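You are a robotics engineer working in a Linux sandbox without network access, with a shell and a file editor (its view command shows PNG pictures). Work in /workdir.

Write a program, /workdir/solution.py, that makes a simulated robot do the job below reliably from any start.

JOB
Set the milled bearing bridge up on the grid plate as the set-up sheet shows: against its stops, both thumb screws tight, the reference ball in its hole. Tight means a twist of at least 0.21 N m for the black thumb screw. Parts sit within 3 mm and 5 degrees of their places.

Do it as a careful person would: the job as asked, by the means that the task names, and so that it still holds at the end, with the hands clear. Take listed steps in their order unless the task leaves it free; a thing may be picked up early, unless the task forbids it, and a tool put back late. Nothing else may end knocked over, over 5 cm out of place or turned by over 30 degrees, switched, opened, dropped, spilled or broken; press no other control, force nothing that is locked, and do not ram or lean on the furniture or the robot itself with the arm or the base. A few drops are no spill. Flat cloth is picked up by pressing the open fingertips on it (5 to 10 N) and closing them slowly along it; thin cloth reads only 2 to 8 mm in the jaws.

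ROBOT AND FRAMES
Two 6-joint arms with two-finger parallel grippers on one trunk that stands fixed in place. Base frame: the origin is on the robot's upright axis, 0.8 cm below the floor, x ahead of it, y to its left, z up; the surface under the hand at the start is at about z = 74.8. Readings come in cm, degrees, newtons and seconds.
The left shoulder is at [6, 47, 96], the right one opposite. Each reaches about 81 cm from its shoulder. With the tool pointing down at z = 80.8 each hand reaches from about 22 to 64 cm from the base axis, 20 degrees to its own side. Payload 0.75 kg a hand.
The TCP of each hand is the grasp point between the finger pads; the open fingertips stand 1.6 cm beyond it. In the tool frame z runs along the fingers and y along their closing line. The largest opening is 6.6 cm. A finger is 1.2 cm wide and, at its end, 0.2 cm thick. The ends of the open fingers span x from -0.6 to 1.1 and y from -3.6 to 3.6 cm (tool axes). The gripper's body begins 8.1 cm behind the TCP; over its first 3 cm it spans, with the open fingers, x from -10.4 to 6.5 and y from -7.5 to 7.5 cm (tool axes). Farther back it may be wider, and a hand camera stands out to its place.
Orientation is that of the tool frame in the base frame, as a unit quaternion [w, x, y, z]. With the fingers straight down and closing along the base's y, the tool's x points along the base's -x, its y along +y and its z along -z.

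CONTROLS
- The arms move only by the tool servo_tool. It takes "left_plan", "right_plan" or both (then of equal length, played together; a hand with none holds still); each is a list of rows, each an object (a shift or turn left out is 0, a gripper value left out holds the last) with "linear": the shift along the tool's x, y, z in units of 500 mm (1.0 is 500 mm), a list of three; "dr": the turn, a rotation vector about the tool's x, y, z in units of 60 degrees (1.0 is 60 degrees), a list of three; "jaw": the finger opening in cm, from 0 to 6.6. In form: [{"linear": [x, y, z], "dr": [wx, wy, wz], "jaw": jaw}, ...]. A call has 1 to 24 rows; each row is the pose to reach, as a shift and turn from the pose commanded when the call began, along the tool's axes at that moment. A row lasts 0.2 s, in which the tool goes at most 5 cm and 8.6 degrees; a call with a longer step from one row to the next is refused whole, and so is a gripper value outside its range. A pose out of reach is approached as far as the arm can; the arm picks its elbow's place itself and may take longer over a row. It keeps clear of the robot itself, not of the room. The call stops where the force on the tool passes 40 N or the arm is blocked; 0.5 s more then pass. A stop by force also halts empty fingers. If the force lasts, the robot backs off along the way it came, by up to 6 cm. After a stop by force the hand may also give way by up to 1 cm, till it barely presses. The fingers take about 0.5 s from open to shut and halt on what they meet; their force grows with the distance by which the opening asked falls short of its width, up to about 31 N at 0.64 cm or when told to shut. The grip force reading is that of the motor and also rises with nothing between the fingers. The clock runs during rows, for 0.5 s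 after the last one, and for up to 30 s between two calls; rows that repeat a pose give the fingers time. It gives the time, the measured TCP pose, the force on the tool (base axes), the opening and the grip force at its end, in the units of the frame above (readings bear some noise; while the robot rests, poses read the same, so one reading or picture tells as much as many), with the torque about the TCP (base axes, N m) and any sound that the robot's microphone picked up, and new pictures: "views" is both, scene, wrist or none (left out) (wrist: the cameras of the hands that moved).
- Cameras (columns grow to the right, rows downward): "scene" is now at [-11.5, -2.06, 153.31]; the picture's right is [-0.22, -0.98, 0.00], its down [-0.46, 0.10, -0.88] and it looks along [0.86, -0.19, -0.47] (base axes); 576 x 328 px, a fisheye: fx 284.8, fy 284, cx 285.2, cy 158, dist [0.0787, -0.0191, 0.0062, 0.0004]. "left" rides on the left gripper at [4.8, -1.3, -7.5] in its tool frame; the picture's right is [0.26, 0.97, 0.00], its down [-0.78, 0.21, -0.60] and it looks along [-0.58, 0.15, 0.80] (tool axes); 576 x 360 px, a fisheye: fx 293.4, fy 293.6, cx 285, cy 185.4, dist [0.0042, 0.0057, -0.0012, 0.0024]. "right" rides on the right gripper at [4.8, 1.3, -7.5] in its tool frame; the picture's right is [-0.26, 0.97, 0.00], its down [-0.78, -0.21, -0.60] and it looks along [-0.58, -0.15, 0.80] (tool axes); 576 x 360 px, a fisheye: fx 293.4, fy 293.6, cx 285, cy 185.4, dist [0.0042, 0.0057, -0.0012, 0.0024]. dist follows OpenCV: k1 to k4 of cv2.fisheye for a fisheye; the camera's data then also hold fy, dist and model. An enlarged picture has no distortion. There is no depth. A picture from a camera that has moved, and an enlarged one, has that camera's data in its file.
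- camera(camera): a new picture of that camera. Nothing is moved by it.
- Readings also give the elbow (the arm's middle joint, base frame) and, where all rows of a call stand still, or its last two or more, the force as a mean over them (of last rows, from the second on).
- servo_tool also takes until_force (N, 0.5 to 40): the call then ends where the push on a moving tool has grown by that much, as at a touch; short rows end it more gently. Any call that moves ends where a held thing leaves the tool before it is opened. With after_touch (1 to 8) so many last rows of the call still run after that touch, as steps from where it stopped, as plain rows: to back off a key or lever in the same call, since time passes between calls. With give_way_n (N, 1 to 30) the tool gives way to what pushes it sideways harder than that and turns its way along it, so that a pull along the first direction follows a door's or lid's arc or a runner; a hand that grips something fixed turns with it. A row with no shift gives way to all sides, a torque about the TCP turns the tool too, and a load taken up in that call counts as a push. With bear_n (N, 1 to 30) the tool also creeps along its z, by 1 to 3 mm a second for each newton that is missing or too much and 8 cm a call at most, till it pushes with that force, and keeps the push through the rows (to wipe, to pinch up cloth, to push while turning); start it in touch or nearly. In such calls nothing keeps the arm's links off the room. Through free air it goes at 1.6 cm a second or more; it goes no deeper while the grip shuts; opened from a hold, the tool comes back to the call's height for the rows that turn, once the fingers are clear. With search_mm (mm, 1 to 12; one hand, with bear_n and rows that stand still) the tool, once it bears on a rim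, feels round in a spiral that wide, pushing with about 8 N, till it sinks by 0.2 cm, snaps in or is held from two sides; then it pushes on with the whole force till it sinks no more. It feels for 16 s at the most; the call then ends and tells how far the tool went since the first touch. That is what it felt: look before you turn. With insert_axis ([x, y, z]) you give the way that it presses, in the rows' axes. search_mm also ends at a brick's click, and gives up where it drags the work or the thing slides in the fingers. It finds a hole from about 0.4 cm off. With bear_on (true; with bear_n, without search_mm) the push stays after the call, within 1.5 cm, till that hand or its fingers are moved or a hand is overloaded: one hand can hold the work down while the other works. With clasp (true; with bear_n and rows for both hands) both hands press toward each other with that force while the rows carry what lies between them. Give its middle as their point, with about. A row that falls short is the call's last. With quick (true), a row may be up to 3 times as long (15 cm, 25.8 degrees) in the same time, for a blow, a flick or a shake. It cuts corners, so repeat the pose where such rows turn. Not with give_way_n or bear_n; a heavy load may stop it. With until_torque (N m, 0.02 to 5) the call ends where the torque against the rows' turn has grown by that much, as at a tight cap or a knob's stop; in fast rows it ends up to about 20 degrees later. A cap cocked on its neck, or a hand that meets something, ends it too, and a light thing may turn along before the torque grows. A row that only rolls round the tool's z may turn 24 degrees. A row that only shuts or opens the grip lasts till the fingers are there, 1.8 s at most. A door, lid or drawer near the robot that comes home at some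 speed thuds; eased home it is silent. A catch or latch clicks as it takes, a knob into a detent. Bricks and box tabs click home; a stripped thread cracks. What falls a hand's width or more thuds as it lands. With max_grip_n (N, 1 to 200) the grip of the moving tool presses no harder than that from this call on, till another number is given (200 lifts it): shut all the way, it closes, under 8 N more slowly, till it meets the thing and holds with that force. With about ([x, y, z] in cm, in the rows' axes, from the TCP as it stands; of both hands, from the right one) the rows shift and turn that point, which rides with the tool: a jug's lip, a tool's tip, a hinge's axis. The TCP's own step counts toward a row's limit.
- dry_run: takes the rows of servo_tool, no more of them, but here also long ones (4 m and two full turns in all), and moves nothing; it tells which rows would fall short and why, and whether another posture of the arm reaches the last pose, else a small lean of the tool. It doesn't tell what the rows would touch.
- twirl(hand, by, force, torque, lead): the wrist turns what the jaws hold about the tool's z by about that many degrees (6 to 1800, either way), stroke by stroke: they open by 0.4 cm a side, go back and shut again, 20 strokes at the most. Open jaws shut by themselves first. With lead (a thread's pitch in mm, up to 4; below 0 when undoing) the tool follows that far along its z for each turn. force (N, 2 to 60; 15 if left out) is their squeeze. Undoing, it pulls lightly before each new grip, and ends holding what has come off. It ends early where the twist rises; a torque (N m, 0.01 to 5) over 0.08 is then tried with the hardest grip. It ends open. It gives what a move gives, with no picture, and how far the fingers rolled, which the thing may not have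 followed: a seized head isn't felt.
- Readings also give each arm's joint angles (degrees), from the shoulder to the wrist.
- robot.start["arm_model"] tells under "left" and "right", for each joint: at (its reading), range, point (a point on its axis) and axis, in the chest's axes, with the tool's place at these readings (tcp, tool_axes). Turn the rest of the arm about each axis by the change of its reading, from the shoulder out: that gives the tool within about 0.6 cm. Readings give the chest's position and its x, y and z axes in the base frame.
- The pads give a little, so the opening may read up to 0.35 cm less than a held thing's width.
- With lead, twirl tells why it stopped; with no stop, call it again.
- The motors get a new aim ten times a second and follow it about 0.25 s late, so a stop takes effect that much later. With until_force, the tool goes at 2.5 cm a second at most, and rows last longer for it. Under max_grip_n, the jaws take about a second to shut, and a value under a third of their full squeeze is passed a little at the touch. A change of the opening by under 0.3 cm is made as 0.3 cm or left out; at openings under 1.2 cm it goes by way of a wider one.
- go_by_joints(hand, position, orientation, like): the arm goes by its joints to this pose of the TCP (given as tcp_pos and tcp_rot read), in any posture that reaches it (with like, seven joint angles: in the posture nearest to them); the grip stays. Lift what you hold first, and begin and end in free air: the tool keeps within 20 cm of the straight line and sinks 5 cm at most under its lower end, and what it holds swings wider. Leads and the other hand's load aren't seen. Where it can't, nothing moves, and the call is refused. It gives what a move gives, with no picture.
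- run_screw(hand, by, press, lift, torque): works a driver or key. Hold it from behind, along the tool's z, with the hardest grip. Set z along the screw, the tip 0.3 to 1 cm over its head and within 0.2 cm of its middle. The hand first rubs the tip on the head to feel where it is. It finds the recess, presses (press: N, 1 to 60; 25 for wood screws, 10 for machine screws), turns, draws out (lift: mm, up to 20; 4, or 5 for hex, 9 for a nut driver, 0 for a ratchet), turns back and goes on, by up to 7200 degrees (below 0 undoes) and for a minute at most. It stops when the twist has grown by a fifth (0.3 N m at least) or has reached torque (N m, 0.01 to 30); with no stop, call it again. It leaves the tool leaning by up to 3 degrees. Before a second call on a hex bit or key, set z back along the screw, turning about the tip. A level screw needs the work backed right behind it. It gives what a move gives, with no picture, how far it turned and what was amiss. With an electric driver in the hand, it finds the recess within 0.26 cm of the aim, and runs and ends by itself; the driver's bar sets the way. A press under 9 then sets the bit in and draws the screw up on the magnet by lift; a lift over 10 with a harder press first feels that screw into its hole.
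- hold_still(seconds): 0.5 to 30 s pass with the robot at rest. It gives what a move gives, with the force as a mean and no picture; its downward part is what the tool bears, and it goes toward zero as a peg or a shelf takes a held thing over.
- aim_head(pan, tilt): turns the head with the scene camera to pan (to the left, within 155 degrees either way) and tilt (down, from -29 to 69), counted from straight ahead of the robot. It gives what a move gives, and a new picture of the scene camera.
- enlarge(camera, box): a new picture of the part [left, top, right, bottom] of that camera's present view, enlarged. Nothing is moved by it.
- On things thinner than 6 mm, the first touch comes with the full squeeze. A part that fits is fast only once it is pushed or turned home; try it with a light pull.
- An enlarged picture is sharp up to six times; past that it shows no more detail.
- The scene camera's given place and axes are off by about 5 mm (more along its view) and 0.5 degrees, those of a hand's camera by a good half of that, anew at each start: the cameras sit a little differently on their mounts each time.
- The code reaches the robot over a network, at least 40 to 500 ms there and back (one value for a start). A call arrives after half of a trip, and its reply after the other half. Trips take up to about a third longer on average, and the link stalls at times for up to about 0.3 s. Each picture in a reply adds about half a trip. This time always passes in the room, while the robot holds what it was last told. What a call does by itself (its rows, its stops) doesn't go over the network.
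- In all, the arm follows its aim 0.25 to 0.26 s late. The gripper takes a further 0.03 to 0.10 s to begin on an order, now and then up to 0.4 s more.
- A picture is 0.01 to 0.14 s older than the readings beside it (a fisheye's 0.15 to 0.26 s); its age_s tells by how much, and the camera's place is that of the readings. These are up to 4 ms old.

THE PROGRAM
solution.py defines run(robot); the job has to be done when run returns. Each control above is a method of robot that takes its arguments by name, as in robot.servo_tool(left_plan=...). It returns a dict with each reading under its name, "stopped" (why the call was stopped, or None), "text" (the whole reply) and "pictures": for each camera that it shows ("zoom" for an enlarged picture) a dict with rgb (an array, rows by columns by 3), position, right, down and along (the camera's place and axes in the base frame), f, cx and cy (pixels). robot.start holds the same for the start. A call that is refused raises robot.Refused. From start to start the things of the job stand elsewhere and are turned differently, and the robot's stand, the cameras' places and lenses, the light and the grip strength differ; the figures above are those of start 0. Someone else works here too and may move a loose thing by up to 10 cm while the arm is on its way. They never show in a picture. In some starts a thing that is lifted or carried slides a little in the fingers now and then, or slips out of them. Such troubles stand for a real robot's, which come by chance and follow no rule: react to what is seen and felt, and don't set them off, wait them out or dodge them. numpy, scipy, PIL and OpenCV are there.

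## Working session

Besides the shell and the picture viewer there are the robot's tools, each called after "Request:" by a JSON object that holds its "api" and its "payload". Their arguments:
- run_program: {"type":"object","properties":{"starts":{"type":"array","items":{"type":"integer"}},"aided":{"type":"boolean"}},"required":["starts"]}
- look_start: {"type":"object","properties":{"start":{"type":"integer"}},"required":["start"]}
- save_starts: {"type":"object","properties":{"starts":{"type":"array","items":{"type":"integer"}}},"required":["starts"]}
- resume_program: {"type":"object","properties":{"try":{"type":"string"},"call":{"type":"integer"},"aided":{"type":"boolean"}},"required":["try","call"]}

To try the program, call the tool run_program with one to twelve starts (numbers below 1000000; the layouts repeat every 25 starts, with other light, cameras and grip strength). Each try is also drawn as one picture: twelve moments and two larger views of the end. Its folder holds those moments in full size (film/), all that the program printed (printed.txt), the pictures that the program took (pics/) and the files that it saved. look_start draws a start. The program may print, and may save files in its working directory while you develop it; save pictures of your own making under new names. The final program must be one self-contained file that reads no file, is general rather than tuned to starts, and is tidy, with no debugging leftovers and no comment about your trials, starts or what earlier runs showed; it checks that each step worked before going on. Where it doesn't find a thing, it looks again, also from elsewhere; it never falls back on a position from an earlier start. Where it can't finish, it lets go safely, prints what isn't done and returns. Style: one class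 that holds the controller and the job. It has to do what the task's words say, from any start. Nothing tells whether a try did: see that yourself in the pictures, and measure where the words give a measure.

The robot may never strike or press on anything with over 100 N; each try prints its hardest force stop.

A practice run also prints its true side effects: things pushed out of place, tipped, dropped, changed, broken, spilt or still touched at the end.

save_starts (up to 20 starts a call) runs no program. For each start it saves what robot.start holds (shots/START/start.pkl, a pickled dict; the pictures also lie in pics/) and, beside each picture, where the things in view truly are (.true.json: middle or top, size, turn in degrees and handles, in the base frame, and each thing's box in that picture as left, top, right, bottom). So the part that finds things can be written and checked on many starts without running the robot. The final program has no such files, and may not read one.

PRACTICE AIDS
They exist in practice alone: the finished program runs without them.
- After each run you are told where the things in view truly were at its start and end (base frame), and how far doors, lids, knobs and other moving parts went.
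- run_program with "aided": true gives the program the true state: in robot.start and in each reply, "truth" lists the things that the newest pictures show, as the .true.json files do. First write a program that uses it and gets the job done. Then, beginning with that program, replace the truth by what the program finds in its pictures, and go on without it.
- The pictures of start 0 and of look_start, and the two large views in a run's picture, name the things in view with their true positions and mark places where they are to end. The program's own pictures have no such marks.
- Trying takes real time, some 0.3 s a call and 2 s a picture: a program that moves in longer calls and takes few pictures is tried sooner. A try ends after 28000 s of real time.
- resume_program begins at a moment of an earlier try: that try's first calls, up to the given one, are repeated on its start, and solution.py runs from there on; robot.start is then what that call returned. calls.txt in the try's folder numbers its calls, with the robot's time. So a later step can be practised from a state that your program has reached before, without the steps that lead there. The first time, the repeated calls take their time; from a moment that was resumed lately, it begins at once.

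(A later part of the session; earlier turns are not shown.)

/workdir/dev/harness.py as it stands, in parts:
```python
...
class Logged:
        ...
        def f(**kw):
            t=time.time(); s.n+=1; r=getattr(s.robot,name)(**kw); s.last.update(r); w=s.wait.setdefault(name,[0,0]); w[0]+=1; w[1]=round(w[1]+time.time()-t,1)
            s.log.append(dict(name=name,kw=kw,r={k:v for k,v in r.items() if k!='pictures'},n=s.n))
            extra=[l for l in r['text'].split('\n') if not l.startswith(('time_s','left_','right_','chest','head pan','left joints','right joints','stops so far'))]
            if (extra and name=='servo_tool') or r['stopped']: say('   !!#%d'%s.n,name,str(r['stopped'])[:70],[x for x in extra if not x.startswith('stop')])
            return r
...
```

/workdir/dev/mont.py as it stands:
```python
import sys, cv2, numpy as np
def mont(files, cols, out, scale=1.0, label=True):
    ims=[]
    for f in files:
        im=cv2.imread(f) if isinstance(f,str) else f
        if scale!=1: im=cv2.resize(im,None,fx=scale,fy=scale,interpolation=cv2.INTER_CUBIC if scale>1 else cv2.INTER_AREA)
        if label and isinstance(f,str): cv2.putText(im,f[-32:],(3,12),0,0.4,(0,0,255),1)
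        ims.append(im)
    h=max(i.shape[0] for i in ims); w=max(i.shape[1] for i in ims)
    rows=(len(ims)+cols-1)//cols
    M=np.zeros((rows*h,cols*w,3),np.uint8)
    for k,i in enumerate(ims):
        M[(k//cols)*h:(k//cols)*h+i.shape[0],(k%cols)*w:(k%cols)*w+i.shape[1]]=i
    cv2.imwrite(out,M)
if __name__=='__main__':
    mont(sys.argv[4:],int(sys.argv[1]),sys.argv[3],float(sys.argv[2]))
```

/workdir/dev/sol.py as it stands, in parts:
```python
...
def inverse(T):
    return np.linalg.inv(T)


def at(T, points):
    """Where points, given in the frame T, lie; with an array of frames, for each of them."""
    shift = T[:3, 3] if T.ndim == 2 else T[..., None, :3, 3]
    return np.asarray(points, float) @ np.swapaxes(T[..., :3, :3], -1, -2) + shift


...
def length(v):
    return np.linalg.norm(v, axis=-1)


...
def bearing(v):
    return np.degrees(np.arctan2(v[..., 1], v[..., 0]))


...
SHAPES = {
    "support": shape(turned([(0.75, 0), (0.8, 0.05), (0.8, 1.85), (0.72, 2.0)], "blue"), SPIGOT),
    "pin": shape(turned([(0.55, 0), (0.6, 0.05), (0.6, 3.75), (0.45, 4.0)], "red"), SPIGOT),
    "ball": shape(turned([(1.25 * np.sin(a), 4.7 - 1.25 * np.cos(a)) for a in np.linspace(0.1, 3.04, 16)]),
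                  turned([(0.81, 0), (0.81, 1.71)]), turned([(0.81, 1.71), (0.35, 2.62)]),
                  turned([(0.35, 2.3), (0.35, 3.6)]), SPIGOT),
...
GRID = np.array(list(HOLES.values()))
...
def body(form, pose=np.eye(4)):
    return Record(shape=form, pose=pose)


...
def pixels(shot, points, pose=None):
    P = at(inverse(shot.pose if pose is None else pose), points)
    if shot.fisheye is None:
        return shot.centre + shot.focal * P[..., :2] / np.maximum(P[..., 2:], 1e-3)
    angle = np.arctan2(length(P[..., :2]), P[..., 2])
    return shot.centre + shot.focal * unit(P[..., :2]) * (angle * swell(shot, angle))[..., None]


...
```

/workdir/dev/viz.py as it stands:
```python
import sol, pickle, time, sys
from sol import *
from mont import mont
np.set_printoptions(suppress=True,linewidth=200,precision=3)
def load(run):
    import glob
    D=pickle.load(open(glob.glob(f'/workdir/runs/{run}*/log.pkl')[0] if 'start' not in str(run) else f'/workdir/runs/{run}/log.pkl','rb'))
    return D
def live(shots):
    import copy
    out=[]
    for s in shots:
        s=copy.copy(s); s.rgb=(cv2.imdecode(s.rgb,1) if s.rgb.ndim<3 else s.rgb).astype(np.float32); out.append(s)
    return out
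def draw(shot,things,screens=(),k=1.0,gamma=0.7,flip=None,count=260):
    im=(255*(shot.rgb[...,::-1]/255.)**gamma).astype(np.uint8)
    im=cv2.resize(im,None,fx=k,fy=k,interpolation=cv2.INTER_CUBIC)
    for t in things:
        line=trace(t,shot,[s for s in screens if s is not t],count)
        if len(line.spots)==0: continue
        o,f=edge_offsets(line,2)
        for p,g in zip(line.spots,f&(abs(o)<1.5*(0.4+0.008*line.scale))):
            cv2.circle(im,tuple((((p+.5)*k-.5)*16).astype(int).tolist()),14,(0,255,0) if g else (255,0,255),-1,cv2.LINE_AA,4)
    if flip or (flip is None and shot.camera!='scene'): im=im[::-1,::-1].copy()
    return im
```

Request:
{"api": "run_program", "payload": {"starts": [30,502,574,599,11,112,537,41], "aided": true}}

```text
start 30: the program ran to its end; ended at 1898 s after 767 calls; force stops 0; side effects: none; picture: runs/046_start30/film.png
truly, at the start (base frame, cm): blue support middle [57.2, -13.2, 76.3], turned -125.0 degrees; red stop pin middle [54.8, -16.6, 77.2], turned -125.0 degrees; blue support middle [52.4, -20.0, 76.3], turned -125.0 degrees; red stop pin middle [61.2, -15.9, 77.2], turned -125.0 degrees; red stop pin middle [56.3, -22.8, 77.2], turned -125.0 degrees; reference ball middle [53.9, -26.2, 78.2], turned -125.0 degrees; yellow clamp middle [27.0, -62.1, 77.3], turned -125.0 degrees; black thumb screw middle [20.4, -71.4, 78.1], turned -125.0 degrees; black thumb screw middle [24.8, -74.5, 78.1], turned -125.0 degrees; leaflet middle [42.6, -81.5, 87.3], turned -128.0 degrees
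truly, at the end (base frame, cm): blue support middle [38.8, -39.7, 76.4], turned -47.0 degrees; red stop pin middle [45.5, -40.8, 77.4], turned 167.0 degrees; red stop pin middle [42.4, -34.8, 77.5], turned -54.0 degrees; red stop pin middle [40.3, -48.1, 77.4], turned 145.0 degrees; reference ball middle [39.2, -54.7, 78.4], turned 154.0 degrees; milled bearing bridge middle [40.1, -42.3, 79.6], turned -125.0 degrees; yellow clamp middle [35.7, -49.4, 77.5], turned 55.0 degrees; yellow clamp middle [45.2, -36.0, 77.5], turned -124.0 degrees; black thumb screw middle [36.1, -48.8, 78.9], turned 34.0 degrees; black thumb screw middle [44.8, -36.6, 78.9], turned -150.0 degrees; leaflet middle [42.6, -81.5, 87.3], turned -128.0 degrees

start 502: the program ran to its end; ended at 1504 s after 557 calls; force stops 0; side effects: none; picture: runs/046_start502/film.png
truly, at the start (base frame, cm): blue support middle [55.6, -14.3, 76.3], turned -127.0 degrees; red stop pin middle [53.1, -17.6, 77.3], turned -127.0 degrees; reference ball middle [51.8, -27.2, 78.3], turned -127.0 degrees; yellow clamp middle [23.6, -62.2, 77.4], turned -127.0 degrees; yellow clamp middle [27.9, -65.5, 77.4], turned -127.0 degrees; black thumb screw middle [16.8, -71.2, 78.2], turned -127.0 degrees; black thumb screw middle [21.0, -74.5, 78.2], turned -127.0 degrees; leaflet middle [42.9, -76.0, 87.3], turned -126.0 degrees
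truly, at the end (base frame, cm): red stop pin middle [42.9, -41.5, 77.5], turned 178.0 degrees; blue support middle [36.3, -40.2, 76.5], turned 154.0 degrees; red stop pin middle [37.5, -48.6, 77.5], turned 155.0 degrees; reference ball middle [36.2, -55.2, 78.5], turned 150.0 degrees; milled bearing bridge middle [37.5, -42.8, 79.6], turned -127.0 degrees; yellow clamp middle [32.8, -49.8, 77.6], turned 52.0 degrees; yellow clamp middle [42.8, -36.7, 77.6], turned -126.0 degrees; black thumb screw middle [33.2, -49.2, 79.0], turned -78.0 degrees; black thumb screw middle [42.3, -37.2, 79.0], turned -139.0 degrees; leaflet middle [42.9, -76.0, 87.3], turned -126.0 degrees

start 574: the program ran to its end; ended at 1639 s after 621 calls; force stops 0; side effects: none; picture: runs/046_start574/film.png
truly, at the start (base frame, cm): red stop pin middle [54.2, -15.7, 77.3], turned -126.0 degrees; reference ball middle [53.0, -25.3, 78.3], turned -126.0 degrees; yellow clamp middle [25.5, -60.8, 77.4], turned -126.0 degrees; yellow clamp middle [29.8, -64.0, 77.4], turned -126.0 degrees; black thumb screw middle [18.7, -69.9, 78.2], turned -126.0 degrees; black thumb screw middle [23.1, -73.1, 78.2], turned -126.0 degrees; leaflet middle [45.5, -76.6, 87.3], turned -139.0 degrees
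truly, at the end (base frame, cm): blue support middle [37.8, -38.6, 76.5], turned -46.0 degrees; red stop pin middle [39.1, -47.0, 77.5], turned -100.0 degrees; red stop pin middle [41.4, -33.7, 77.5], turned -43.0 degrees; red stop pin middle [44.5, -39.8, 77.5], turned -98.0 degrees; reference ball middle [37.9, -53.6, 78.5], turned -106.0 degrees; milled bearing bridge middle [38.9, -41.4, 79.6], turned -127.0 degrees; yellow clamp middle [34.5, -48.2, 77.6], turned 53.0 degrees; yellow clamp middle [44.2, -34.9, 77.6], turned -128.0 degrees; black thumb screw middle [43.8, -35.5, 79.0], turned -147.0 degrees; black thumb screw middle [34.8, -47.6, 79.0], turned -98.0 degrees; leaflet middle [45.5, -76.6, 87.3], turned -139.0 degrees

start 599: the program ran to its end; ended at 3139 s after 966 calls; force stops 0; side effects: none; picture: runs/046_start599/film.png
truly, at the start (base frame, cm): blue support middle [56.7, -12.4, 76.3], turned -126.0 degrees; red stop pin middle [54.2, -15.7, 77.2], turned -126.0 degrees; reference ball middle [53.0, -25.3, 78.2], turned -126.0 degrees; yellow clamp middle [25.5, -60.8, 77.4], turned -126.0 degrees; yellow clamp middle [29.8, -64.0, 77.4], turned -126.0 degrees; black thumb screw middle [18.7, -69.9, 78.2], turned -126.0 degrees; black thumb screw middle [23.1, -73.1, 78.2], turned -126.0 degrees; leaflet middle [45.5, -76.6, 87.3], turned -139.0 degrees
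truly, at the end (base frame, cm): blue support middle [37.8, -38.6, 76.5], turned -60.0 degrees; red stop pin middle [44.4, -39.8, 77.5], turned -104.0 degrees; red stop pin middle [41.4, -33.7, 77.5], turned -44.0 degrees; red stop pin middle [39.2, -47.0, 77.5], turned -104.0 degrees; reference ball middle [37.9, -53.6, 78.4], turned -118.0 degrees; milled bearing bridge middle [39.0, -41.3, 79.6], turned -126.0 degrees; yellow clamp middle [34.4, -48.2, 77.6], turned 54.0 degrees; yellow clamp middle [44.2, -35.0, 77.6], turned -126.0 degrees; black thumb screw middle [34.8, -47.6, 79.0], turned -136.0 degrees; black thumb screw middle [43.8, -35.5, 79.0], turned -130.0 degrees; leaflet middle [45.5, -76.6, 87.3], turned -139.0 degrees

start 11: the program ran to its end; ended at 6408 s after 2432 calls; force stops 0; side effects: none; picture: runs/046_start11/film.png
truly, at the start (base frame, cm): blue support middle [54.6, -48.9, 76.5], turned -134.0 degrees; red stop pin middle [51.7, -51.9, 77.5], turned -134.0 degrees; reference ball middle [49.2, -61.3, 78.5], turned -134.0 degrees; milled bearing bridge middle [8.4, -73.2, 75.9], turned -158.0 degrees; yellow clamp middle [17.1, -92.5, 77.6], turned -134.0 degrees; yellow clamp middle [20.9, -96.3, 77.6], turned -134.0 degrees; black thumb screw middle [9.1, -100.7, 78.4], turned -134.0 degrees; black thumb screw middle [13.0, -104.4, 78.4], turned -134.0 degrees; leaflet middle [40.2, -112.2, 87.5], turned -137.0 degrees
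truly, at the end (base frame, cm): red stop pin middle [32.5, -80.8, 77.7], turned -157.0 degrees; reference ball middle [49.2, -61.3, 78.5], turned -134.0 degrees; milled bearing bridge middle [32.9, -75.4, 79.8], turned -134.0 degrees; yellow clamp middle [27.7, -81.4, 77.8], turned 44.0 degrees; yellow clamp middle [39.2, -69.6, 77.8], turned -133.0 degrees; black thumb screw middle [28.1, -80.8, 79.2], turned -178.0 degrees; black thumb screw middle [38.6, -70.1, 79.2], turned -82.0 degrees
Traceback (most recent call last):
  File "solution.py", line 1716, in steps
    job.step(SHEET[k][0],SHEET[k][2]); checkpoint(job,k)
    ~~~~~~~~^^^^^^^^^^^^^^^^^^^^^^^^^
  File "solution.py", line 1575, in step
    raise RuntimeError(problem)
RuntimeError: the screw did not come tight on its clamp

start 112: the program ran to its end; ended at 1193 s after 579 calls; force stops 0; side effects: none; picture: runs/046_start112/film.png
truly, at the start (base frame, cm): blue support middle [58.5, -12.9, 75.6], turned -126.0 degrees; red stop pin middle [56.1, -16.3, 76.6], turned -126.0 degrees; blue support middle [53.6, -19.7, 75.6], turned -126.0 degrees; red stop pin middle [62.4, -15.7, 76.6], turned -126.0 degrees; blue support middle [60.0, -19.1, 75.6], turned -126.0 degrees; reference ball middle [55.0, -25.9, 77.6], turned -126.0 degrees; milled bearing bridge middle [21.1, -56.7, 75.0], turned -123.0 degrees; yellow clamp middle [27.8, -61.6, 76.7], turned -126.0 degrees; yellow clamp middle [32.2, -64.8, 76.7], turned -126.0 degrees; black thumb screw middle [21.2, -70.8, 77.5], turned -126.0 degrees; black thumb screw middle [25.5, -74.0, 77.5], turned -126.0 degrees; leaflet middle [52.3, -77.3, 86.7], turned -129.0 degrees
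truly, at the end (base frame, cm): blue support middle [38.8, -45.9, 75.8], turned -60.0 degrees; red stop pin middle [46.6, -40.4, 76.8], turned 170.0 degrees; blue support middle [44.1, -38.6, 75.8], turned -92.0 degrees; red stop pin middle [43.4, -34.4, 76.8], turned -57.0 degrees; blue support middle [39.9, -39.3, 75.8], turned -84.0 degrees; red stop pin middle [41.3, -47.7, 76.9], turned -98.0 degrees; reference ball middle [55.0, -25.9, 77.6], turned -126.0 degrees; milled bearing bridge middle [40.8, -42.2, 79.0], turned -125.0 degrees; yellow clamp middle [27.8, -61.6, 76.7], turned -126.0 degrees; yellow clamp middle [32.2, -64.8, 76.7], turned -126.0 degrees; black thumb screw middle [21.2, -70.8, 77.5], turned -126.0 degrees; black thumb screw middle [25.5, -74.0, 77.5], turned -126.0 degrees; leaflet middle [52.3, -77.3, 86.7], turned -129.0 degrees
Traceback (most recent call last):
  File "solution.py", line 1716, in steps
    job.step(SHEET[k][0],SHEET[k][2]); checkpoint(job,k)
    ~~~~~~~~^^^^^^^^^^^^^^^^^^^^^^^^^
  File "solution.py", line 1575, in step
    raise RuntimeError(problem)
RuntimeError: the bridge does not stay in its place

start 537: the program ran to its end; ended at 1103 s after 508 calls; force stops 0; side effects: none; picture: runs/046_start537/film.png
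truly, at the start (base frame, cm): blue support middle [58.5, -12.9, 75.8], turned -126.0 degrees; red stop pin middle [56.1, -16.3, 76.7], turned -126.0 degrees; blue support middle [53.6, -19.7, 75.8], turned -126.0 degrees; red stop pin middle [62.4, -15.7, 76.7], turned -126.0 degrees; blue support middle [60.0, -19.1, 75.8], turned -126.0 degrees; red stop pin middle [57.5, -22.5, 76.7], turned -126.0 degrees; reference ball middle [55.0, -25.9, 77.7], turned -126.0 degrees; milled bearing bridge middle [21.1, -56.7, 75.1], turned -123.0 degrees; yellow clamp middle [27.8, -61.6, 76.8], turned -126.0 degrees; yellow clamp middle [32.2, -64.8, 76.8], turned -126.0 degrees; set-up sheet middle [79.0, -39.7, 86.8], turned -122.0 degrees; leaflet middle [52.3, -77.3, 86.8], turned -129.0 degrees
truly, at the end (base frame, cm): blue support middle [38.8, -45.9, 75.9], turned -46.0 degrees; red stop pin middle [46.6, -40.4, 77.0], turned 175.0 degrees; red stop pin middle [43.4, -34.4, 76.9], turned -56.0 degrees; blue support middle [39.9, -39.3, 76.0], turned -85.0 degrees; red stop pin middle [41.3, -47.7, 77.0], turned -103.0 degrees; reference ball middle [40.2, -54.3, 77.9], turned -118.0 degrees; milled bearing bridge middle [41.1, -42.1, 79.1], turned -126.0 degrees; yellow clamp middle [36.7, -49.0, 77.0], turned 53.0 degrees; yellow clamp middle [46.4, -35.6, 77.0], turned -124.0 degrees; black thumb screw middle [45.9, -36.2, 78.4], turned 171.0 degrees; black thumb screw middle [37.1, -48.3, 78.4], turned -27.0 degrees; leaflet middle [52.3, -77.3, 86.8], turned -129.0 degrees

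start 41: the program ran to its end; ended at 2094 s after 554 calls; force stops 0; side effects: none; picture: runs/046_start41/film.png
truly, at the start (base frame, cm): blue support middle [55.5, -10.6, 76.6], turned -124.0 degrees; red stop pin middle [53.2, -14.1, 77.6], turned -124.0 degrees; blue support middle [50.9, -17.6, 76.6], turned -124.0 degrees; red stop pin middle [59.5, -13.3, 77.6], turned -124.0 degrees; blue support middle [57.2, -16.8, 76.6], turned -124.0 degrees; red stop pin middle [54.8, -20.3, 77.6], turned -124.0 degrees; reference ball middle [52.5, -23.8, 78.6], turned -124.0 degrees; yellow clamp middle [26.7, -60.5, 77.7], turned -124.0 degrees; black thumb screw middle [20.5, -69.9, 78.5], turned -124.0 degrees; black thumb screw middle [24.9, -72.9, 78.5], turned -124.0 degrees
truly, at the end (base frame, cm): blue support middle [38.0, -37.7, 76.8], turned -51.0 degrees; red stop pin middle [44.6, -38.6, 77.8], turned -102.0 degrees; blue support middle [42.1, -36.9, 76.8], turned 169.0 degrees; blue support middle [37.1, -44.4, 76.8], turned -93.0 degrees; red stop pin middle [39.6, -46.1, 77.8], turned 148.0 degrees; reference ball middle [52.5, -23.8, 78.6], turned -124.0 degrees; milled bearing bridge middle [13.7, -54.6, 75.9], turned -110.0 degrees; yellow clamp middle [26.7, -60.5, 77.7], turned -124.0 degrees; yellow clamp middle [31.2, -63.5, 77.7], turned -124.0 degrees; black thumb screw middle [20.5, -69.9, 78.5], turned -124.0 degrees; black thumb screw middle [24.9, -72.9, 78.5], turned -124.0 degrees
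Traceback (most recent call last):
  File "solution.py", line 1716, in steps
    job.step(SHEET[k][0],SHEET[k][2]); checkpoint(job,k)
    ~~~~~~~~^^^^^^^^^^^^^^^^^^^^^^^^^
  File "solution.py", line 1574, in step
    raise RuntimeError(f"no {kind} was found that a hand can bring to its place")
RuntimeError: no bridge was found that a hand can bring to its place
```

```bash
cd /workdir && cp dev/final_031.py solution.py; for s in 30 502 574 599 11 112 537; do echo "=== $s"; grep "TROUBLE\|CHECKPOINT\|LAY\|!!" runs/046_start$s/trace.txt | grep -v "twist\|torque" | sed 's/RuntimeError: //; s/CHECKPOINT \(.*\) call.* t /CP\1:/; s/ TROUBLE//' | cut -c1-70 | tr '\n' ' ' | cut -c1-1500; echo; done
```

```text
=== 30
CPp:139.6 CP0:178.3 CP1:210.8 CP2:249.9 CP3:287.4 CP4:321.3 CP5:356.8 CP6:1260.1 CP7:1305.6 CP8:1347.5 CP9:1607.9    !!#732 servo_tool None ["right hand out of reach, approached as far CP10:1865.2 CP11:1893.0 

=== 502
   !!#51 servo_tool None ["right hand out of reach, approached as far  CPp:145.1 CP0:190.6 CP1:228.0 CP2:279.3 CP3:317.0 CP4:354.0 CP5:393.2 CP6:824.0 CP7:874.1 CP8:925.1 CP9:1199.2 CP10:1466.0 CP11:1498.9 

=== 574
   !!#50 servo_tool None ["right hand out of reach, approached as far     !!#52 servo_tool None ["right hand out of reach, approached as far  CPp:149.2 CP0:193.3 CP1:231.4 CP2:285.8 #117 the pin is not where it was expected #142 the pin is not where it was expected CP3:397.9 CP4:440.3 CP5:485.6    !!#250 servo_tool None ["right hand out of reach, approached as far    !!#252 servo_tool None ["right hand out of reach, approached as far CP6:894.5 CP7:944.8 CP8:986.5    !!#354 servo_tool stopped in row 10 (right hand): the held thing le #354 the right arm was stopped: stopped in row 10 (right hand): the he CP9:1324.3 CP10:1598.7 CP11:1634.2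 

=== 599
   !!#52 servo_tool None ["right hand out of reach, approached as far     !!#54 servo_tool None ["right hand out of reach, approached as far  CPp:146.7 CP0:189.2 CP1:223.9 CP2:258.5 CP3:293.1 CP4:325.5 CP5:362.6 #194 the bridge is not where it was expected #229 the bridge is not where it was expected #260 the bridge is not where it was expected #291 the bridge is not where it was expected #326 the bridge is not where it was expected    !!#366 servo_tool None ["right hand out of reach, approached as far #427 the bridge is not where it was expected #463 the bridge is not where it was expected CP6:2517.0 CP7:2552.2 CP8:2594.5 CP9:2850.1 CP10:3106.8 CP11:3134.4 

=== 11
CPp:141.1 CP0:172.6 CP1:205.2 CP2:237.2 CP3:270.0 CP4:302.0 CP5:336.4 CP6:696.7 CP7:734.4 CP8:772.5 CP9:1027.9 #636 the screw did not come tight on its clamp #765 the screw did not come tight on its clamp #892 the screw did not come tight on its clamp #1019 the screw did not come tight on its clamp #1146 the screw did not come tight on its clamp #1275 the screw did not come tight on its clamp #1402 the screw did not come tight on its clamp #1531 the screw did not come tight on its clamp #1660 the screw did not come tight on its clamp #1789 the screw did not come tight on its clamp #1916 the screw did not come tight on its clamp #2043 the screw did not come tight on its clamp #2172 the screw did not come tight on its clamp #2299 the screw did not come tight on its clamp #2428 the screw did not come tight on its clamp 

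=== 112
CPp:90.2 CP0:124.2 CP1:162.6 CP2:195.5 CP3:230.1 CP4:260.9 CP5:295.2 

=== 537
CPp:102.0 CP0:141.6 CP1:177.8 CP2:212.5 CP3:246.4 CP4:278.4 CP5:314.0 CP6:483.1 CP7:522.2 CP8:568.9 CP9:807.8 CP10:1070.0 CP11:1098.6 
```

```bash
cd /workdir && awk '/CHECKPOINT 5/{f=1} f' runs/046_start112/trace.txt | grep "TAKE\|gaps\|review\|TROUBLE" | cut -c1-150 | head -40
```

```text
#138 TAKE bridge right tilt 18 width 4.4 cost 1.7 [23.4 -7.9 -2.1 -1.3 -1.3  2.9]
   gaps held [-0.01 -0.04 -0.02]
   gaps hand [ 0.25  0.53 -0.18]
   fit[23] review bridge pose [ 0.2  -0.95  2.07] d [ 0.21 -0.32 -0.01] [ 1.6 -0.  -0.8] merit 0.80
   gaps seen [0.42 0.75 0.18] False
#160 TAKE bridge right tilt 18 width 4.4 cost 0.7 [ 0.2 -1.   2.1  0.5 -0.4  3.7]
   gaps held [ 0.12 -0.05 -0.11]
   gaps hand [ 0.09  0.01 -0.07]
   fit[27] review bridge pose [ 0.37 -0.64  2.08] d [ 0.34 -0.19 -0.01] [ 0.6  0.  -1. ] merit 0.82
   gaps seen [0.39 0.11 0.19] False
#198 TAKE bridge right tilt 18 width 4.4 cost 0.7 [ 0.4 -0.6  2.1  0.7 -0.6 -0.5]
   gaps held [ 0.14 -0.02 -0.02]
   gaps hand [ 0.12  0.03 -0.01]
   fit[31] review bridge pose [ 0.34 -0.57  1.95] d [ 0.28 -0.09 -0.  ] [ 1.1  0.4 -0.4] merit 0.80
   gaps seen [0.37 0.06 0.09] False
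#232 TAKE bridge right tilt 18 width 4.4 cost 0.7 [ 0.3 -0.6  1.9  0.7 -0.6 -0.2]
   gaps held [-0.02 -0.04 -0.1 ]
   gaps hand [ 0.03 -0.08 -0.03]
   fit[35] review bridge pose [ 0.2  -0.5   1.94] d [ 0.21 -0.08 -0.  ] [ 1.   0.3 -0.5] merit 0.80
   gaps seen [ 0.21 -0.05  0.07] False
#270 TAKE bridge right tilt 18 width 4.4 cost 0.7 [ 0.2 -0.5  1.9  0.7 -0.6 -0.8]
   gaps held [-0.04  0.02 -0.08]
   gaps hand [-0.02  0.01 -0.06]
   fit[39] review bridge pose [ 0.14 -0.52  1.94] d [ 0.23 -0.06 -0.  ] [ 0.4  0.3 -0.6] merit 0.83
   gaps seen [0.18 0.02 0.04] False
#291 TAKE bridge right tilt 18 width 4.4 cost 0.7 [ 0.1 -0.5  1.9  0.8 -0.8 -0.1]
   gaps held [ 0.01 -0.03 -0.11]
   gaps hand [ 0.04 -0.04 -0.1 ]
   fit[43] review bridge pose [ 0.21 -0.44  1.99] d [ 0.24 -0.04 -0.  ] [1.  0.3 0.1] merit 0.79
   gaps seen [ 0.28 -0.02 -0.08] False
#313 TAKE bridge right tilt 18 width 4.4 cost 0.7 [ 0.2 -0.4  2.   0.7 -0.5  0.4]
   gaps held [-0.03 -0.06 -0.11]
   gaps hand [ 0.   -0.1  -0.14]
   fit[47] review bridge pose [ 0.16 -0.44  2.  ] d [ 0.21 -0.09 -0.  ] [ 1.1 -0.  -0.4] merit 0.79
   gaps seen [ 0.2  -0.07 -0.04] False
#340 TAKE bridge right tilt 18 width 4.4 cost 0.7 [ 0.2 -0.4  2.   0.7 -0.6 -0.2]
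   gaps held [0.03 0.   0.03]
   gaps hand [-0.02 -0.08  0.02]
   fit[51] review bridge pose [-0.   -0.6   1.99] d [ 0.02 -0.16 -0.01] [ 0.9 -0.8 -0.5] merit 0.80
   gaps seen [-0.    0.02  0.2 ] False
```

```bash
cd /workdir && awk '/CHECKPOINT 8/{f=1} f' runs/046_start11/trace.txt | grep "TURN\|stroke\|spot\|TROUBLE" | cut -c1-130 | awk '/TURN|spot|TROUBLE/{print;next} {n++; if(n%6==0 || /True/)print}' | head -48;  awk '/CHECKPOINT 5/{f=1} /CHECKPOINT 6/{f=0} f' runs/046_start599/trace.txt | grep "TAKE\|PEEK\|DRAG\|confirm\|spot\|TROUBLE" | sed 's/ d \[.*merit/ m/' | cut -c1-110 | awk '!/confirm|spot/ || $NF>0.42' | head -50
```

```text
   fit[53] spot screw pose [34.95  5.93  3.24] d [-0.1   0.04 -0.15] [-0.5  0.9 -0. ] merit 0.72
   fit[56] spot screw pose [-7.6  -0.15  4.58] d [-0.09 -0.18 -0.12] [-1.6 -0.5  0.4] merit 0.66
   fit[57] spot screw pose [-7.63 -0.09  4.5 ] d [-0.12 -0.12 -0.2 ] [-1.3 -0.5 -1.3] merit 0.67
   fit[58] spot screw pose [-7.6  -0.15  4.57] d [ 0.   -0.   -0.01] [-0.1 -0.   0.7] merit 0.67
#404 TURN right [120.97  50.97] tilt 18
   fit[59] spot screw pose [-7.58 -0.14  4.59] d [ 0.03 -0.03  0.01] [-1.6 -0.4  0.1] merit 0.68
   fit[60] spot screw pose [-7.63 -0.06  4.47] d [-0.01  0.04 -0.11] [-2.1 -0.8  2.8] merit 0.69
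   fit[61] spot screw pose [-7.63 -0.05  4.48] d [-0.05  0.1  -0.11] [ 0.5 -0.1 -2.6] merit 0.69
    #425 stroke 0.22 False turned -70 [ 0.18 -0.55  0.02] 21.2 [(-123.0, 79.5)]
    #443 stroke 0.22 False turned -70 [ 0.17 -0.42  0.05] 20.8 [(175.0, 79.4)]
    #461 stroke 0.22 False turned -70 [ 0.11 -0.44  0.01] 21.4 [(117.0, 79.2)]
    #479 stroke 0.22 False turned -69 [ 0.01 -0.3   0.3 ] 20.9 [(-81.0, 79.2)]
   fit[62] spot screw pose [-7.58 -0.03  4.08] d [-0.09 -0.03 -0.12] [ 0.2  0.1 -0.8] merit 0.65
   fit[63] spot screw pose [-7.57  0.01  3.95] d [-0.11 -0.03 -0.25] [-1.9  1.9 -1.8] merit 0.70
   fit[64] spot screw pose [34.96  0.47  3.23] d [-0.11 -0.03 -0.16] [-0.8  0.7  0.9] merit 0.70
   fit[67] spot screw pose [ 7.35 -0.09  4.48] d [-0.15 -0.11 -0.22] [-1.  -0.1 -0.4] merit 0.65
   fit[68] spot screw pose [ 7.35 -0.09  4.48] d [-0.15 -0.11 -0.22] [-1.   0.1  5.2] merit 0.67
   fit[69] spot screw pose [ 7.35 -0.11  4.49] d [ 0.   -0.04  0.02] [-0.7  0.1  1.3] merit 0.64
#512 TURN right [127.55  57.55] tilt 18
   fit[70] spot screw pose [ 7.32 -0.19  4.52] d [-0.03 -0.12  0.04] [-0.8 -0.1 -0.4] merit 0.63
   fit[71] spot screw pose [ 7.39 -0.3   4.65] d [ 0.05 -0.25  0.17] [-2.  -0.3  0. ] merit 0.62
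   fit[72] spot screw pose [ 7.38 -0.29  4.64] d [ 0.07 -0.12  0.12] [-0.9 -0.1  0.4] merit 0.62
    #524 stroke 0.22 False turned -70 [-0.12 -0.36  0.02] 21.3 [(67.0, 79.6)]
    #542 stroke 0.22 False turned -69 [-0.14 -0.25  0.  ] 20.8 [(22.0, 79.5)]
    #560 stroke 0.22 False turned -70 [-0.1  -0.38  0.  ] 21.4 [(-24.0, 79.3)]
    #578 stroke 0.22 False turned -70 [-0.16 -0.31  0.02] 20.8 [(-75.0, 79.2)]
    #596 stroke 0.22 False turned -69 [-0.1  -0.25  0.17] 20.6 [(-140.0, 79.2)]
    #614 stroke 0.44 False turned -68 [-0.14 -0.24  0.2 ] 20.5 [(-148.0, 79.2)]
    #632 stroke 0.22 False turned -69 [-0.13 -0.24  0.16] 21.0 [(-153.0, 79.2)]
   fit[73] spot screw pose [ 7.44 -0.04  4.12] d [-0.05 -0.07 -0.08] [-1.1 -0.5  0.3] merit 0.70
#636 TROUBLE RuntimeError: the screw did not come tight on its clamp
#639 TURN right [127.55  57.55] tilt 18
   fit[74] spot screw pose [7.46 0.01 4.08] d [ 0.05  0.02 -0.04] [-1.4 -1.1  0.6] merit 0.69
    #645 stroke 0.22 True turned -4 [-0.18 -0.18 -0.21] 21.1 [(-153.0, 79.2)]
    #662 stroke 0.22 False turned -69 [-0.13 -0.26  0.16] 21.2 [(-154.0, 79.2)]
    #680 stroke 0.22 False turned -69 [-0.12 -0.23  0.14] 21.3 [(-156.0, 79.2)]
    #698 stroke 0.22 False turned -69 [-0.12 -0.24  0.13] 21.0 [(-158.0, 79.2)]
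    #716 stroke 0.22 False turned -69 [-0.24 -0.26  0.2 ] 21.1 [(-158.0, 79.2)]
    #734 stroke 0.22 False turned -68 [-0.12 -0.29  0.2 ] 20.9 [(-158.0, 79.2)]
    #752 stroke 0.22 False turned -69 [-0.11 -0.27  0.13] 21.3 [(-158.0, 79.2)]
   fit[75] spot screw pose [ 7.45 -0.01  4.07] d [-0.04 -0.03 -0.13] [-0.9 -0.5 -0.4] merit 0.73
#765 TROUBLE RuntimeError: the screw did not come tight on its clamp
#768 TURN right [127.55  57.55] tilt 18
   fit[76] spot screw pose [7.44 0.01 4.02] d [ 0.01 -0.01 -0.05] [-1.2 -0.5  0.4] merit 0.69
    #780 stroke 0.22 False turned -69 [-0.12 -0.25  0.12] 20.7 [(-158.0, 79.2)]
    #798 stroke 0.22 False turned -69 [-0.05 -0.29  0.17] 21.3 [(-158.0, 79.2)]
    #816 stroke 0.22 False turned -69 [-0.12 -0.3   0.15] 20.8 [(-158.0, 79.2)]
    #834 stroke 0.22 False turned -69 [-0.15 -0.21  0.06] 21.1 [(-159.0, 79.2)]
   fit[99] confirm bridge pose [-21.33   3.83   3.82] m 0.54
   fit[100] confirm bridge pose [-21.4    4.46   4.95] m 0.63
   fit[101] confirm bridge pose [-21.06   4.61   4.78] m 0.66
#191 TAKE bridge right tilt 38 width 4.4 cost 4.1 [-21.1   4.6   4.8 -51.3  -8.3  -8.2]
#194 TROUBLE RuntimeError: the bridge is not where it was expected
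   fit[165] confirm bridge pose [-18.52   4.68   5.13] m 0.67
   fit[166] confirm bridge pose [-18.77   4.62   5.18] m 0.64
#226 TAKE bridge right tilt 52 width 4.4 cost 3.0 [-18.5   4.7   5.1 -53.3   1.2  11.4]
#229 TROUBLE RuntimeError: the bridge is not where it was expected
   fit[231] confirm bridge pose [-22.12   4.66   4.79] m 0.56
   fit[232] confirm bridge pose [-22.14   4.81   4.59] m 0.57
#257 TAKE bridge right tilt 38 width 4.4 cost 4.8 [-22.1   4.7   4.8 -51.5  -9.9 -11.5]
#260 TROUBLE RuntimeError: the bridge is not where it was expected
   fit[295] confirm bridge pose [-22.57   3.96   5.57] m 0.45
   fit[296] confirm bridge pose [-23.02   4.42   4.76] m 0.54
#288 TAKE bridge right tilt 30 width 4.4 cost 3.8 [-23.    4.4   4.8 -50.6 -10.1 -12.2]
#291 TROUBLE RuntimeError: the bridge is not where it was expected
   fit[359] confirm bridge pose [-27.     5.16   1.69] m 0.58
   fit[360] confirm bridge pose [-27.03   5.45   1.31] m 0.53
#323 TAKE bridge right tilt 52 width 4.4 cost 5.0 [-27.    5.2   1.7 -52.4  -1.1   6.4]
#326 TROUBLE RuntimeError: the bridge is not where it was expected
#371 PEEK 8s (array([ 17.89, -19.1 , -89.6 ]), np.float64(2.2)) [([13.9, -50.1, 75.6], -127.0)]
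  DRAG [ 18.56 -46.04  75.44] [ 31.42 -30.72  75.42] tilt 38 [ 21.  23. 142. -15.  52.   0.] inset [ 1.1  1.1 
#382 PEEK 7s (array([  18.02,  -14.52, -177.6 ]), np.float64(4.8)) [([16.5, -47.6, 75.6], -122.0)]
  DRAG [ 20.76 -43.26  75.43] [ 29.76 -32.53  75.42] tilt 36 [ 26.  23. 138. -14.  54.  -0.] inset [ 1.4  1.4 
#393 PEEK 8s None [([22.8, -40.7, 75.6], -119.0)]
#395 PEEK 8s None [([22.8, -40.7, 75.6], -119.0)]
#398 PEEK 8s None [([22.8, -40.7, 75.6], -119.0)]
#400 PEEK 7s None [([22.8, -40.7, 75.6], -119.0)]
   fit[513] confirm bridge pose [-21.39   4.87   4.66] m 0.70
#424 TAKE bridge right tilt 38 width 4.4 cost 5.5 [-21.4   4.9   4.7 -51.4 -10.4 -12.9]
#427 TROUBLE RuntimeError: the bridge is not where it was expected
   fit[578] confirm bridge pose [-23.33   3.68   3.92] m 0.53
   fit[579] confirm bridge pose [-22.53   4.97   4.65] m 0.68
#460 TAKE bridge right tilt 38 width 4.4 cost 6.2 [-22.5   5.    4.6 -50.9  -5.1  -2.6]
#463 TROUBLE RuntimeError: the bridge is not where it was expected
   fit[656] confirm bridge pose [  9.09 -13.6   -2.18] m 0.85
#501 TAKE bridge right tilt 30 width 4.4 cost 1.8 [  9.1 -13.6  -2.2   0.4  -0.3   7.6]
   fit[657] spot bridge pose [  9.05 -13.61  -2.14] m 0.84
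   fit[659] spot bridge pose [ 0.04 -0.52  1.9 ] m 0.85
#522 TAKE bridge right tilt 18 width 4.4 cost 0.7 [ 0.1 -0.5  1.9  0.7 -0.6 -0.9]
   fit[661] spot bridge pose [-0.01 -0.34  1.95] m 0.77
   fit[663] spot bridge pose [ 0.05 -0.36  2.02] m 0.78
#556 TAKE bridge right tilt 18 width 4.4 cost 0.7 [ 0.3 -0.6  2.   0.9 -0.6  1.4]
   fit[665] spot bridge pose [ 0.07 -0.35  1.96] m 0.74
   fit[667] spot bridge pose [ 0.01 -0.43  1.97] m 0.77
#588 TAKE bridge right tilt 18 width 4.4 cost 0.7 [ 0.2 -0.6  2.   0.8 -0.6 -0.3]
   fit[669] spot bridge pose [ 0.02 -0.4   1.98] m 0.77
   fit[671] spot bridge pose [-0.05 -0.39  1.98] m 0.78
#615 TAKE bridge right tilt 18 width 4.4 cost 0.7 [ 0.1 -0.6  2.   0.8 -0.7  0.2]
```

```bash
cd /workdir/dev && cat > /tmp/v4.py <<'E'
import sys; sys.path.insert(0,'/workdir/dev')
from viz import *
D=load('046_start112'); K=D['keep']; ims=[]
for i in (39,51):
    k=K[i]; s=live(k['shots'])[0]; print(s.rgb.shape)
    row=[]
    for p in (k['prior'],k['pose']):
        im=draw(s,[body(SHAPES['bridge'],p)]+k['screens'][-3:],k['screens'],k=1.5,count=200); c=(pixels(s,at(p,[[0,0,1]]))[0]*1.5).astype(int); row.append(im[c[1]-200:c[1]+200,c[0]-280:c[0]+280])
    ims.append(np.hstack(row))
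cv2.imwrite('/tmp/a.png',np.vstack(ims))
E
python3 /tmp/v4.py
```

```text
(576, 576, 3)
(576, 576, 3)
```

View /tmp/a.png

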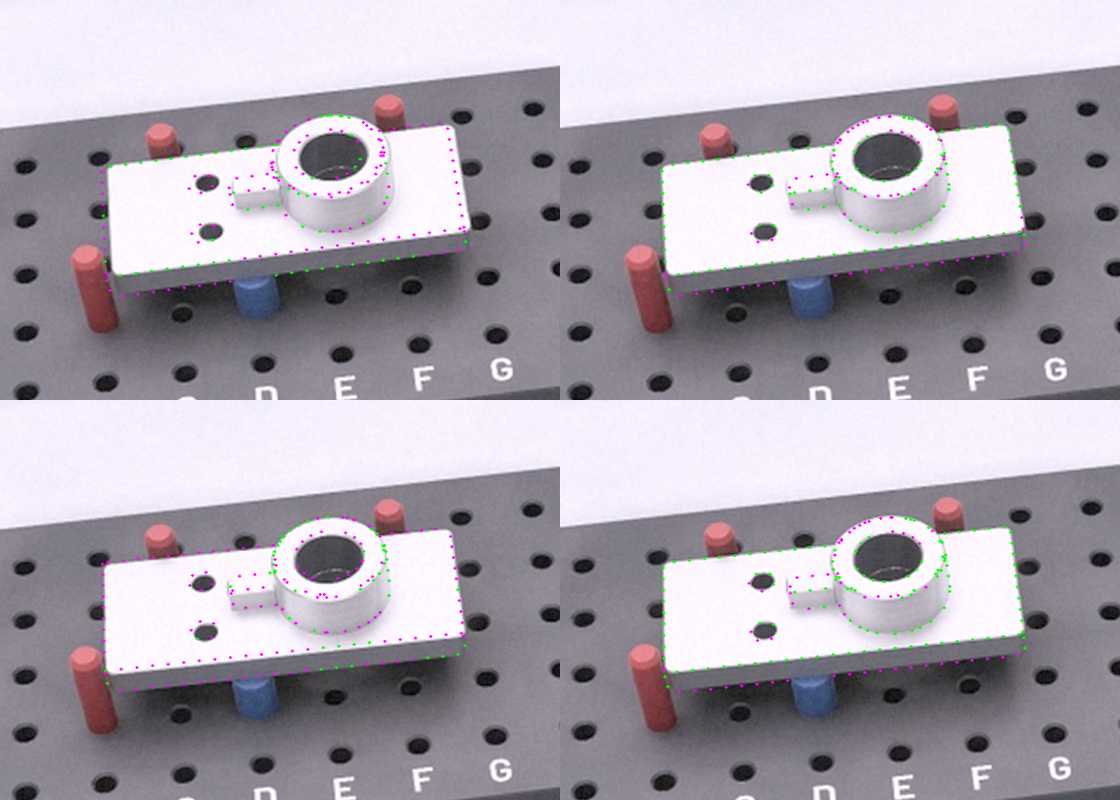

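```bash
cd /workdir/dev && cat > /tmp/v5.py <<'E'
import sys,glob; sys.path.insert(0,'/workdir/dev')
from viz import *
np.set_printoptions(precision=2)
def plate(D):
    # from the true places of the parts that sit in holes at the end
    S=D['state']; P=inverse(S['base']); pts={}
    for l in D['log'][::-1]:
        for t in l['r'].get('truth',[]):
            if t['name'] in('blue support','red stop pin','black thumb screw'):
                c=at(S['base'],t['centre']); k=length(GRID[:,:2]-c[:2]).argmin()
                if length(GRID[k,:2]-c[:2])<1.4 and c[2]<4: pts.setdefault(k,t['centre'][:2])
    A=GRID[list(pts),:2]@[1,1j];B=np.array(list(pts.values()))@[1,1j]; r=((B-B.mean())*np.conj(A-A.mean())).sum(); r/=abs(r); o=B.mean()-r*A.mean()
    return lambda c:(lambda z:np.array([z.real,z.imag]))((c[0]+1j*c[1]-o)/r),len(pts)
for r in sys.argv[1:]:
    r=r.split('/')[-1]; D=load(r)
    if not any('truth' in l['r'] for l in D['log']): f=None
    else: f,n=plate(D)
    L={l['n']:l for l in D['log']}; rows=[]
    for k in D['keep']:
        if k['tag']=='review' and k['kind']=='bridge':
            t=[t for t in L[k['n']]['r'].get('truth',[]) if 'bridge' in t['name']]
            c=f(t[0]['centre']) if t else np.full(2,np.nan); rows.append(np.r_[c-[-.05,-.5],at(k['prior'],[0,0,1.2])[:2]-c,at(k['pose'],[0,0,1.2])[:2]-c,(at(k['prior'],[0,0,1.2])-at(k['pose'],[0,0,1.2]))[:2],bearing(k['prior'][:3,0])-bearing(k['pose'][:3,0])])
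    if rows: rows=np.array(rows); print(r,len(rows),'last true',rows[-1,:2],'hand err',rows[:,2:4].mean(0),'head err',rows[:,4:6].mean(0),'hand-head',rows[:,6:].mean(0),rows[:,6:].std(0))
E
python3 /tmp/v5.py ../runs/046_* ../runs/029_* ../runs/028_* 2>&1 | cut -c1-170
```

```text
046_start11 7 last true [0.08 0.11] hand err [-0.14  0.02] head err [ 0.05 -0.05] hand-head [-0.19  0.06  0.16] [0.03 0.12 0.21]
046_start112 16 last true [ 0.39 -0.09] hand err [-0.17  0.05] head err [-0.02 -0.08] hand-head [-0.15  0.12  0.59] [0.14 0.07 0.27]
046_start30 8 last true [-0.06 -0.02] hand err [-0.28  0.05] head err [-0.05 -0.01] hand-head [-0.23  0.06  0.49] [0.12 0.07 0.22]
046_start502 1 last true [-0.1   0.03] hand err [0.06 0.05] head err [0.01 0.03] hand-head [0.05 0.02 0.26] [0. 0. 0.]
046_start537 3 last true [0.14 0.1 ] hand err [-0.13  0.  ] head err [-0.03 -0.03] hand-head [-0.1   0.03  0.65] [0.01 0.12 0.24]
046_start574 1 last true [0.08 0.13] hand err [-0.05 -0.12] head err [ 0.08 -0.14] hand-head [-0.12  0.01  0.78] [0. 0. 0.]
046_start599 6 last true [0.03 0.07] hand err [-0.19  0.09] head err [-0.03 -0.06] hand-head [-0.16  0.15  0.5 ] [0.04 0.1  0.07]
029_start11 1 last true [0.06 0.32] hand err [-0.09 -0.34] head err [ 0.01 -0.34] hand-head [-0.1   0.    0.06] [0. 0. 0.]
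029_start203 4 last true [ 0.07 -0.08] hand err [-0.09  0.03] head err [-0.03 -0.07] hand-head [-0.05  0.1  -0.02] [0.04 0.03 0.42]
029_start208 1 last true [-0.01  0.09] hand err [ 0.08 -0.01] head err [ 0.02 -0.1 ] hand-head [0.06 0.1  0.13] [0. 0. 0.]
029_start209 1 last true [-0.07 -0.03] hand err [-0.03  0.06] head err [-0.    0.08] hand-head [-0.03 -0.02  0.16] [0. 0. 0.]
029_start210 1 last true [-0.08  0.08] hand err [ 0.01 -0.01] head err [ 0.01 -0.07] hand-head [0.   0.07 0.16] [0. 0. 0.]
029_start211 2 last true [0.02 0.04] hand err [-0.1  -0.02] head err [-0.02 -0.03] hand-head [-0.08  0.01  0.73] [0.05 0.04 0.56]
029_start212 1 last true [ 0.02 -0.02] hand err [ 0.04 -0.08] head err [-0.05  0.07] hand-head [ 0.09 -0.14  0.4 ] [0. 0. 0.]
029_start213 3 last true [-0.04  0.12] hand err [-0.06 -0.05] head err [-0.03 -0.14] hand-head [-0.03  0.09  0.12] [0.03 0.01 0.11]
029_start214 1 last true [-0.02  0.  ] hand err [-0.   -0.01] head err [-0.03 -0.03] hand-head [0.02 0.03 0.22] [0. 0. 0.]
029_start215 6 last true [0.05 0.01] hand err [-0.15 -0.01] head err [-0.02 -0.04] hand-head [-0.13  0.03  0.38] [0.05 0.04 0.34]
Traceback (most recent call last):
ValueError: not enough values to unpack (expected 2, got 0)

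During handling of the above exception, another exception occurred:

Traceback (most recent call last):
  File "/tmp/v5.py", line 17, in <module>
    else: f,n=plate(D)
              ~~~~~^^^
  File "/tmp/v5.py", line 6, in plate
    S=D['state']; P=inverse(S['base']); pts={}
                    ~~~~~~~^^^^^^^^^^^
  File "/workdir/dev/sol.py", line 38, in inverse
    return np.linalg.inv(T)
           ~~~~~~~~~~~~~^^^
numpy.linalg.LinAlgError: 0-dimensional array given. Array must be at least two-dimensional
```

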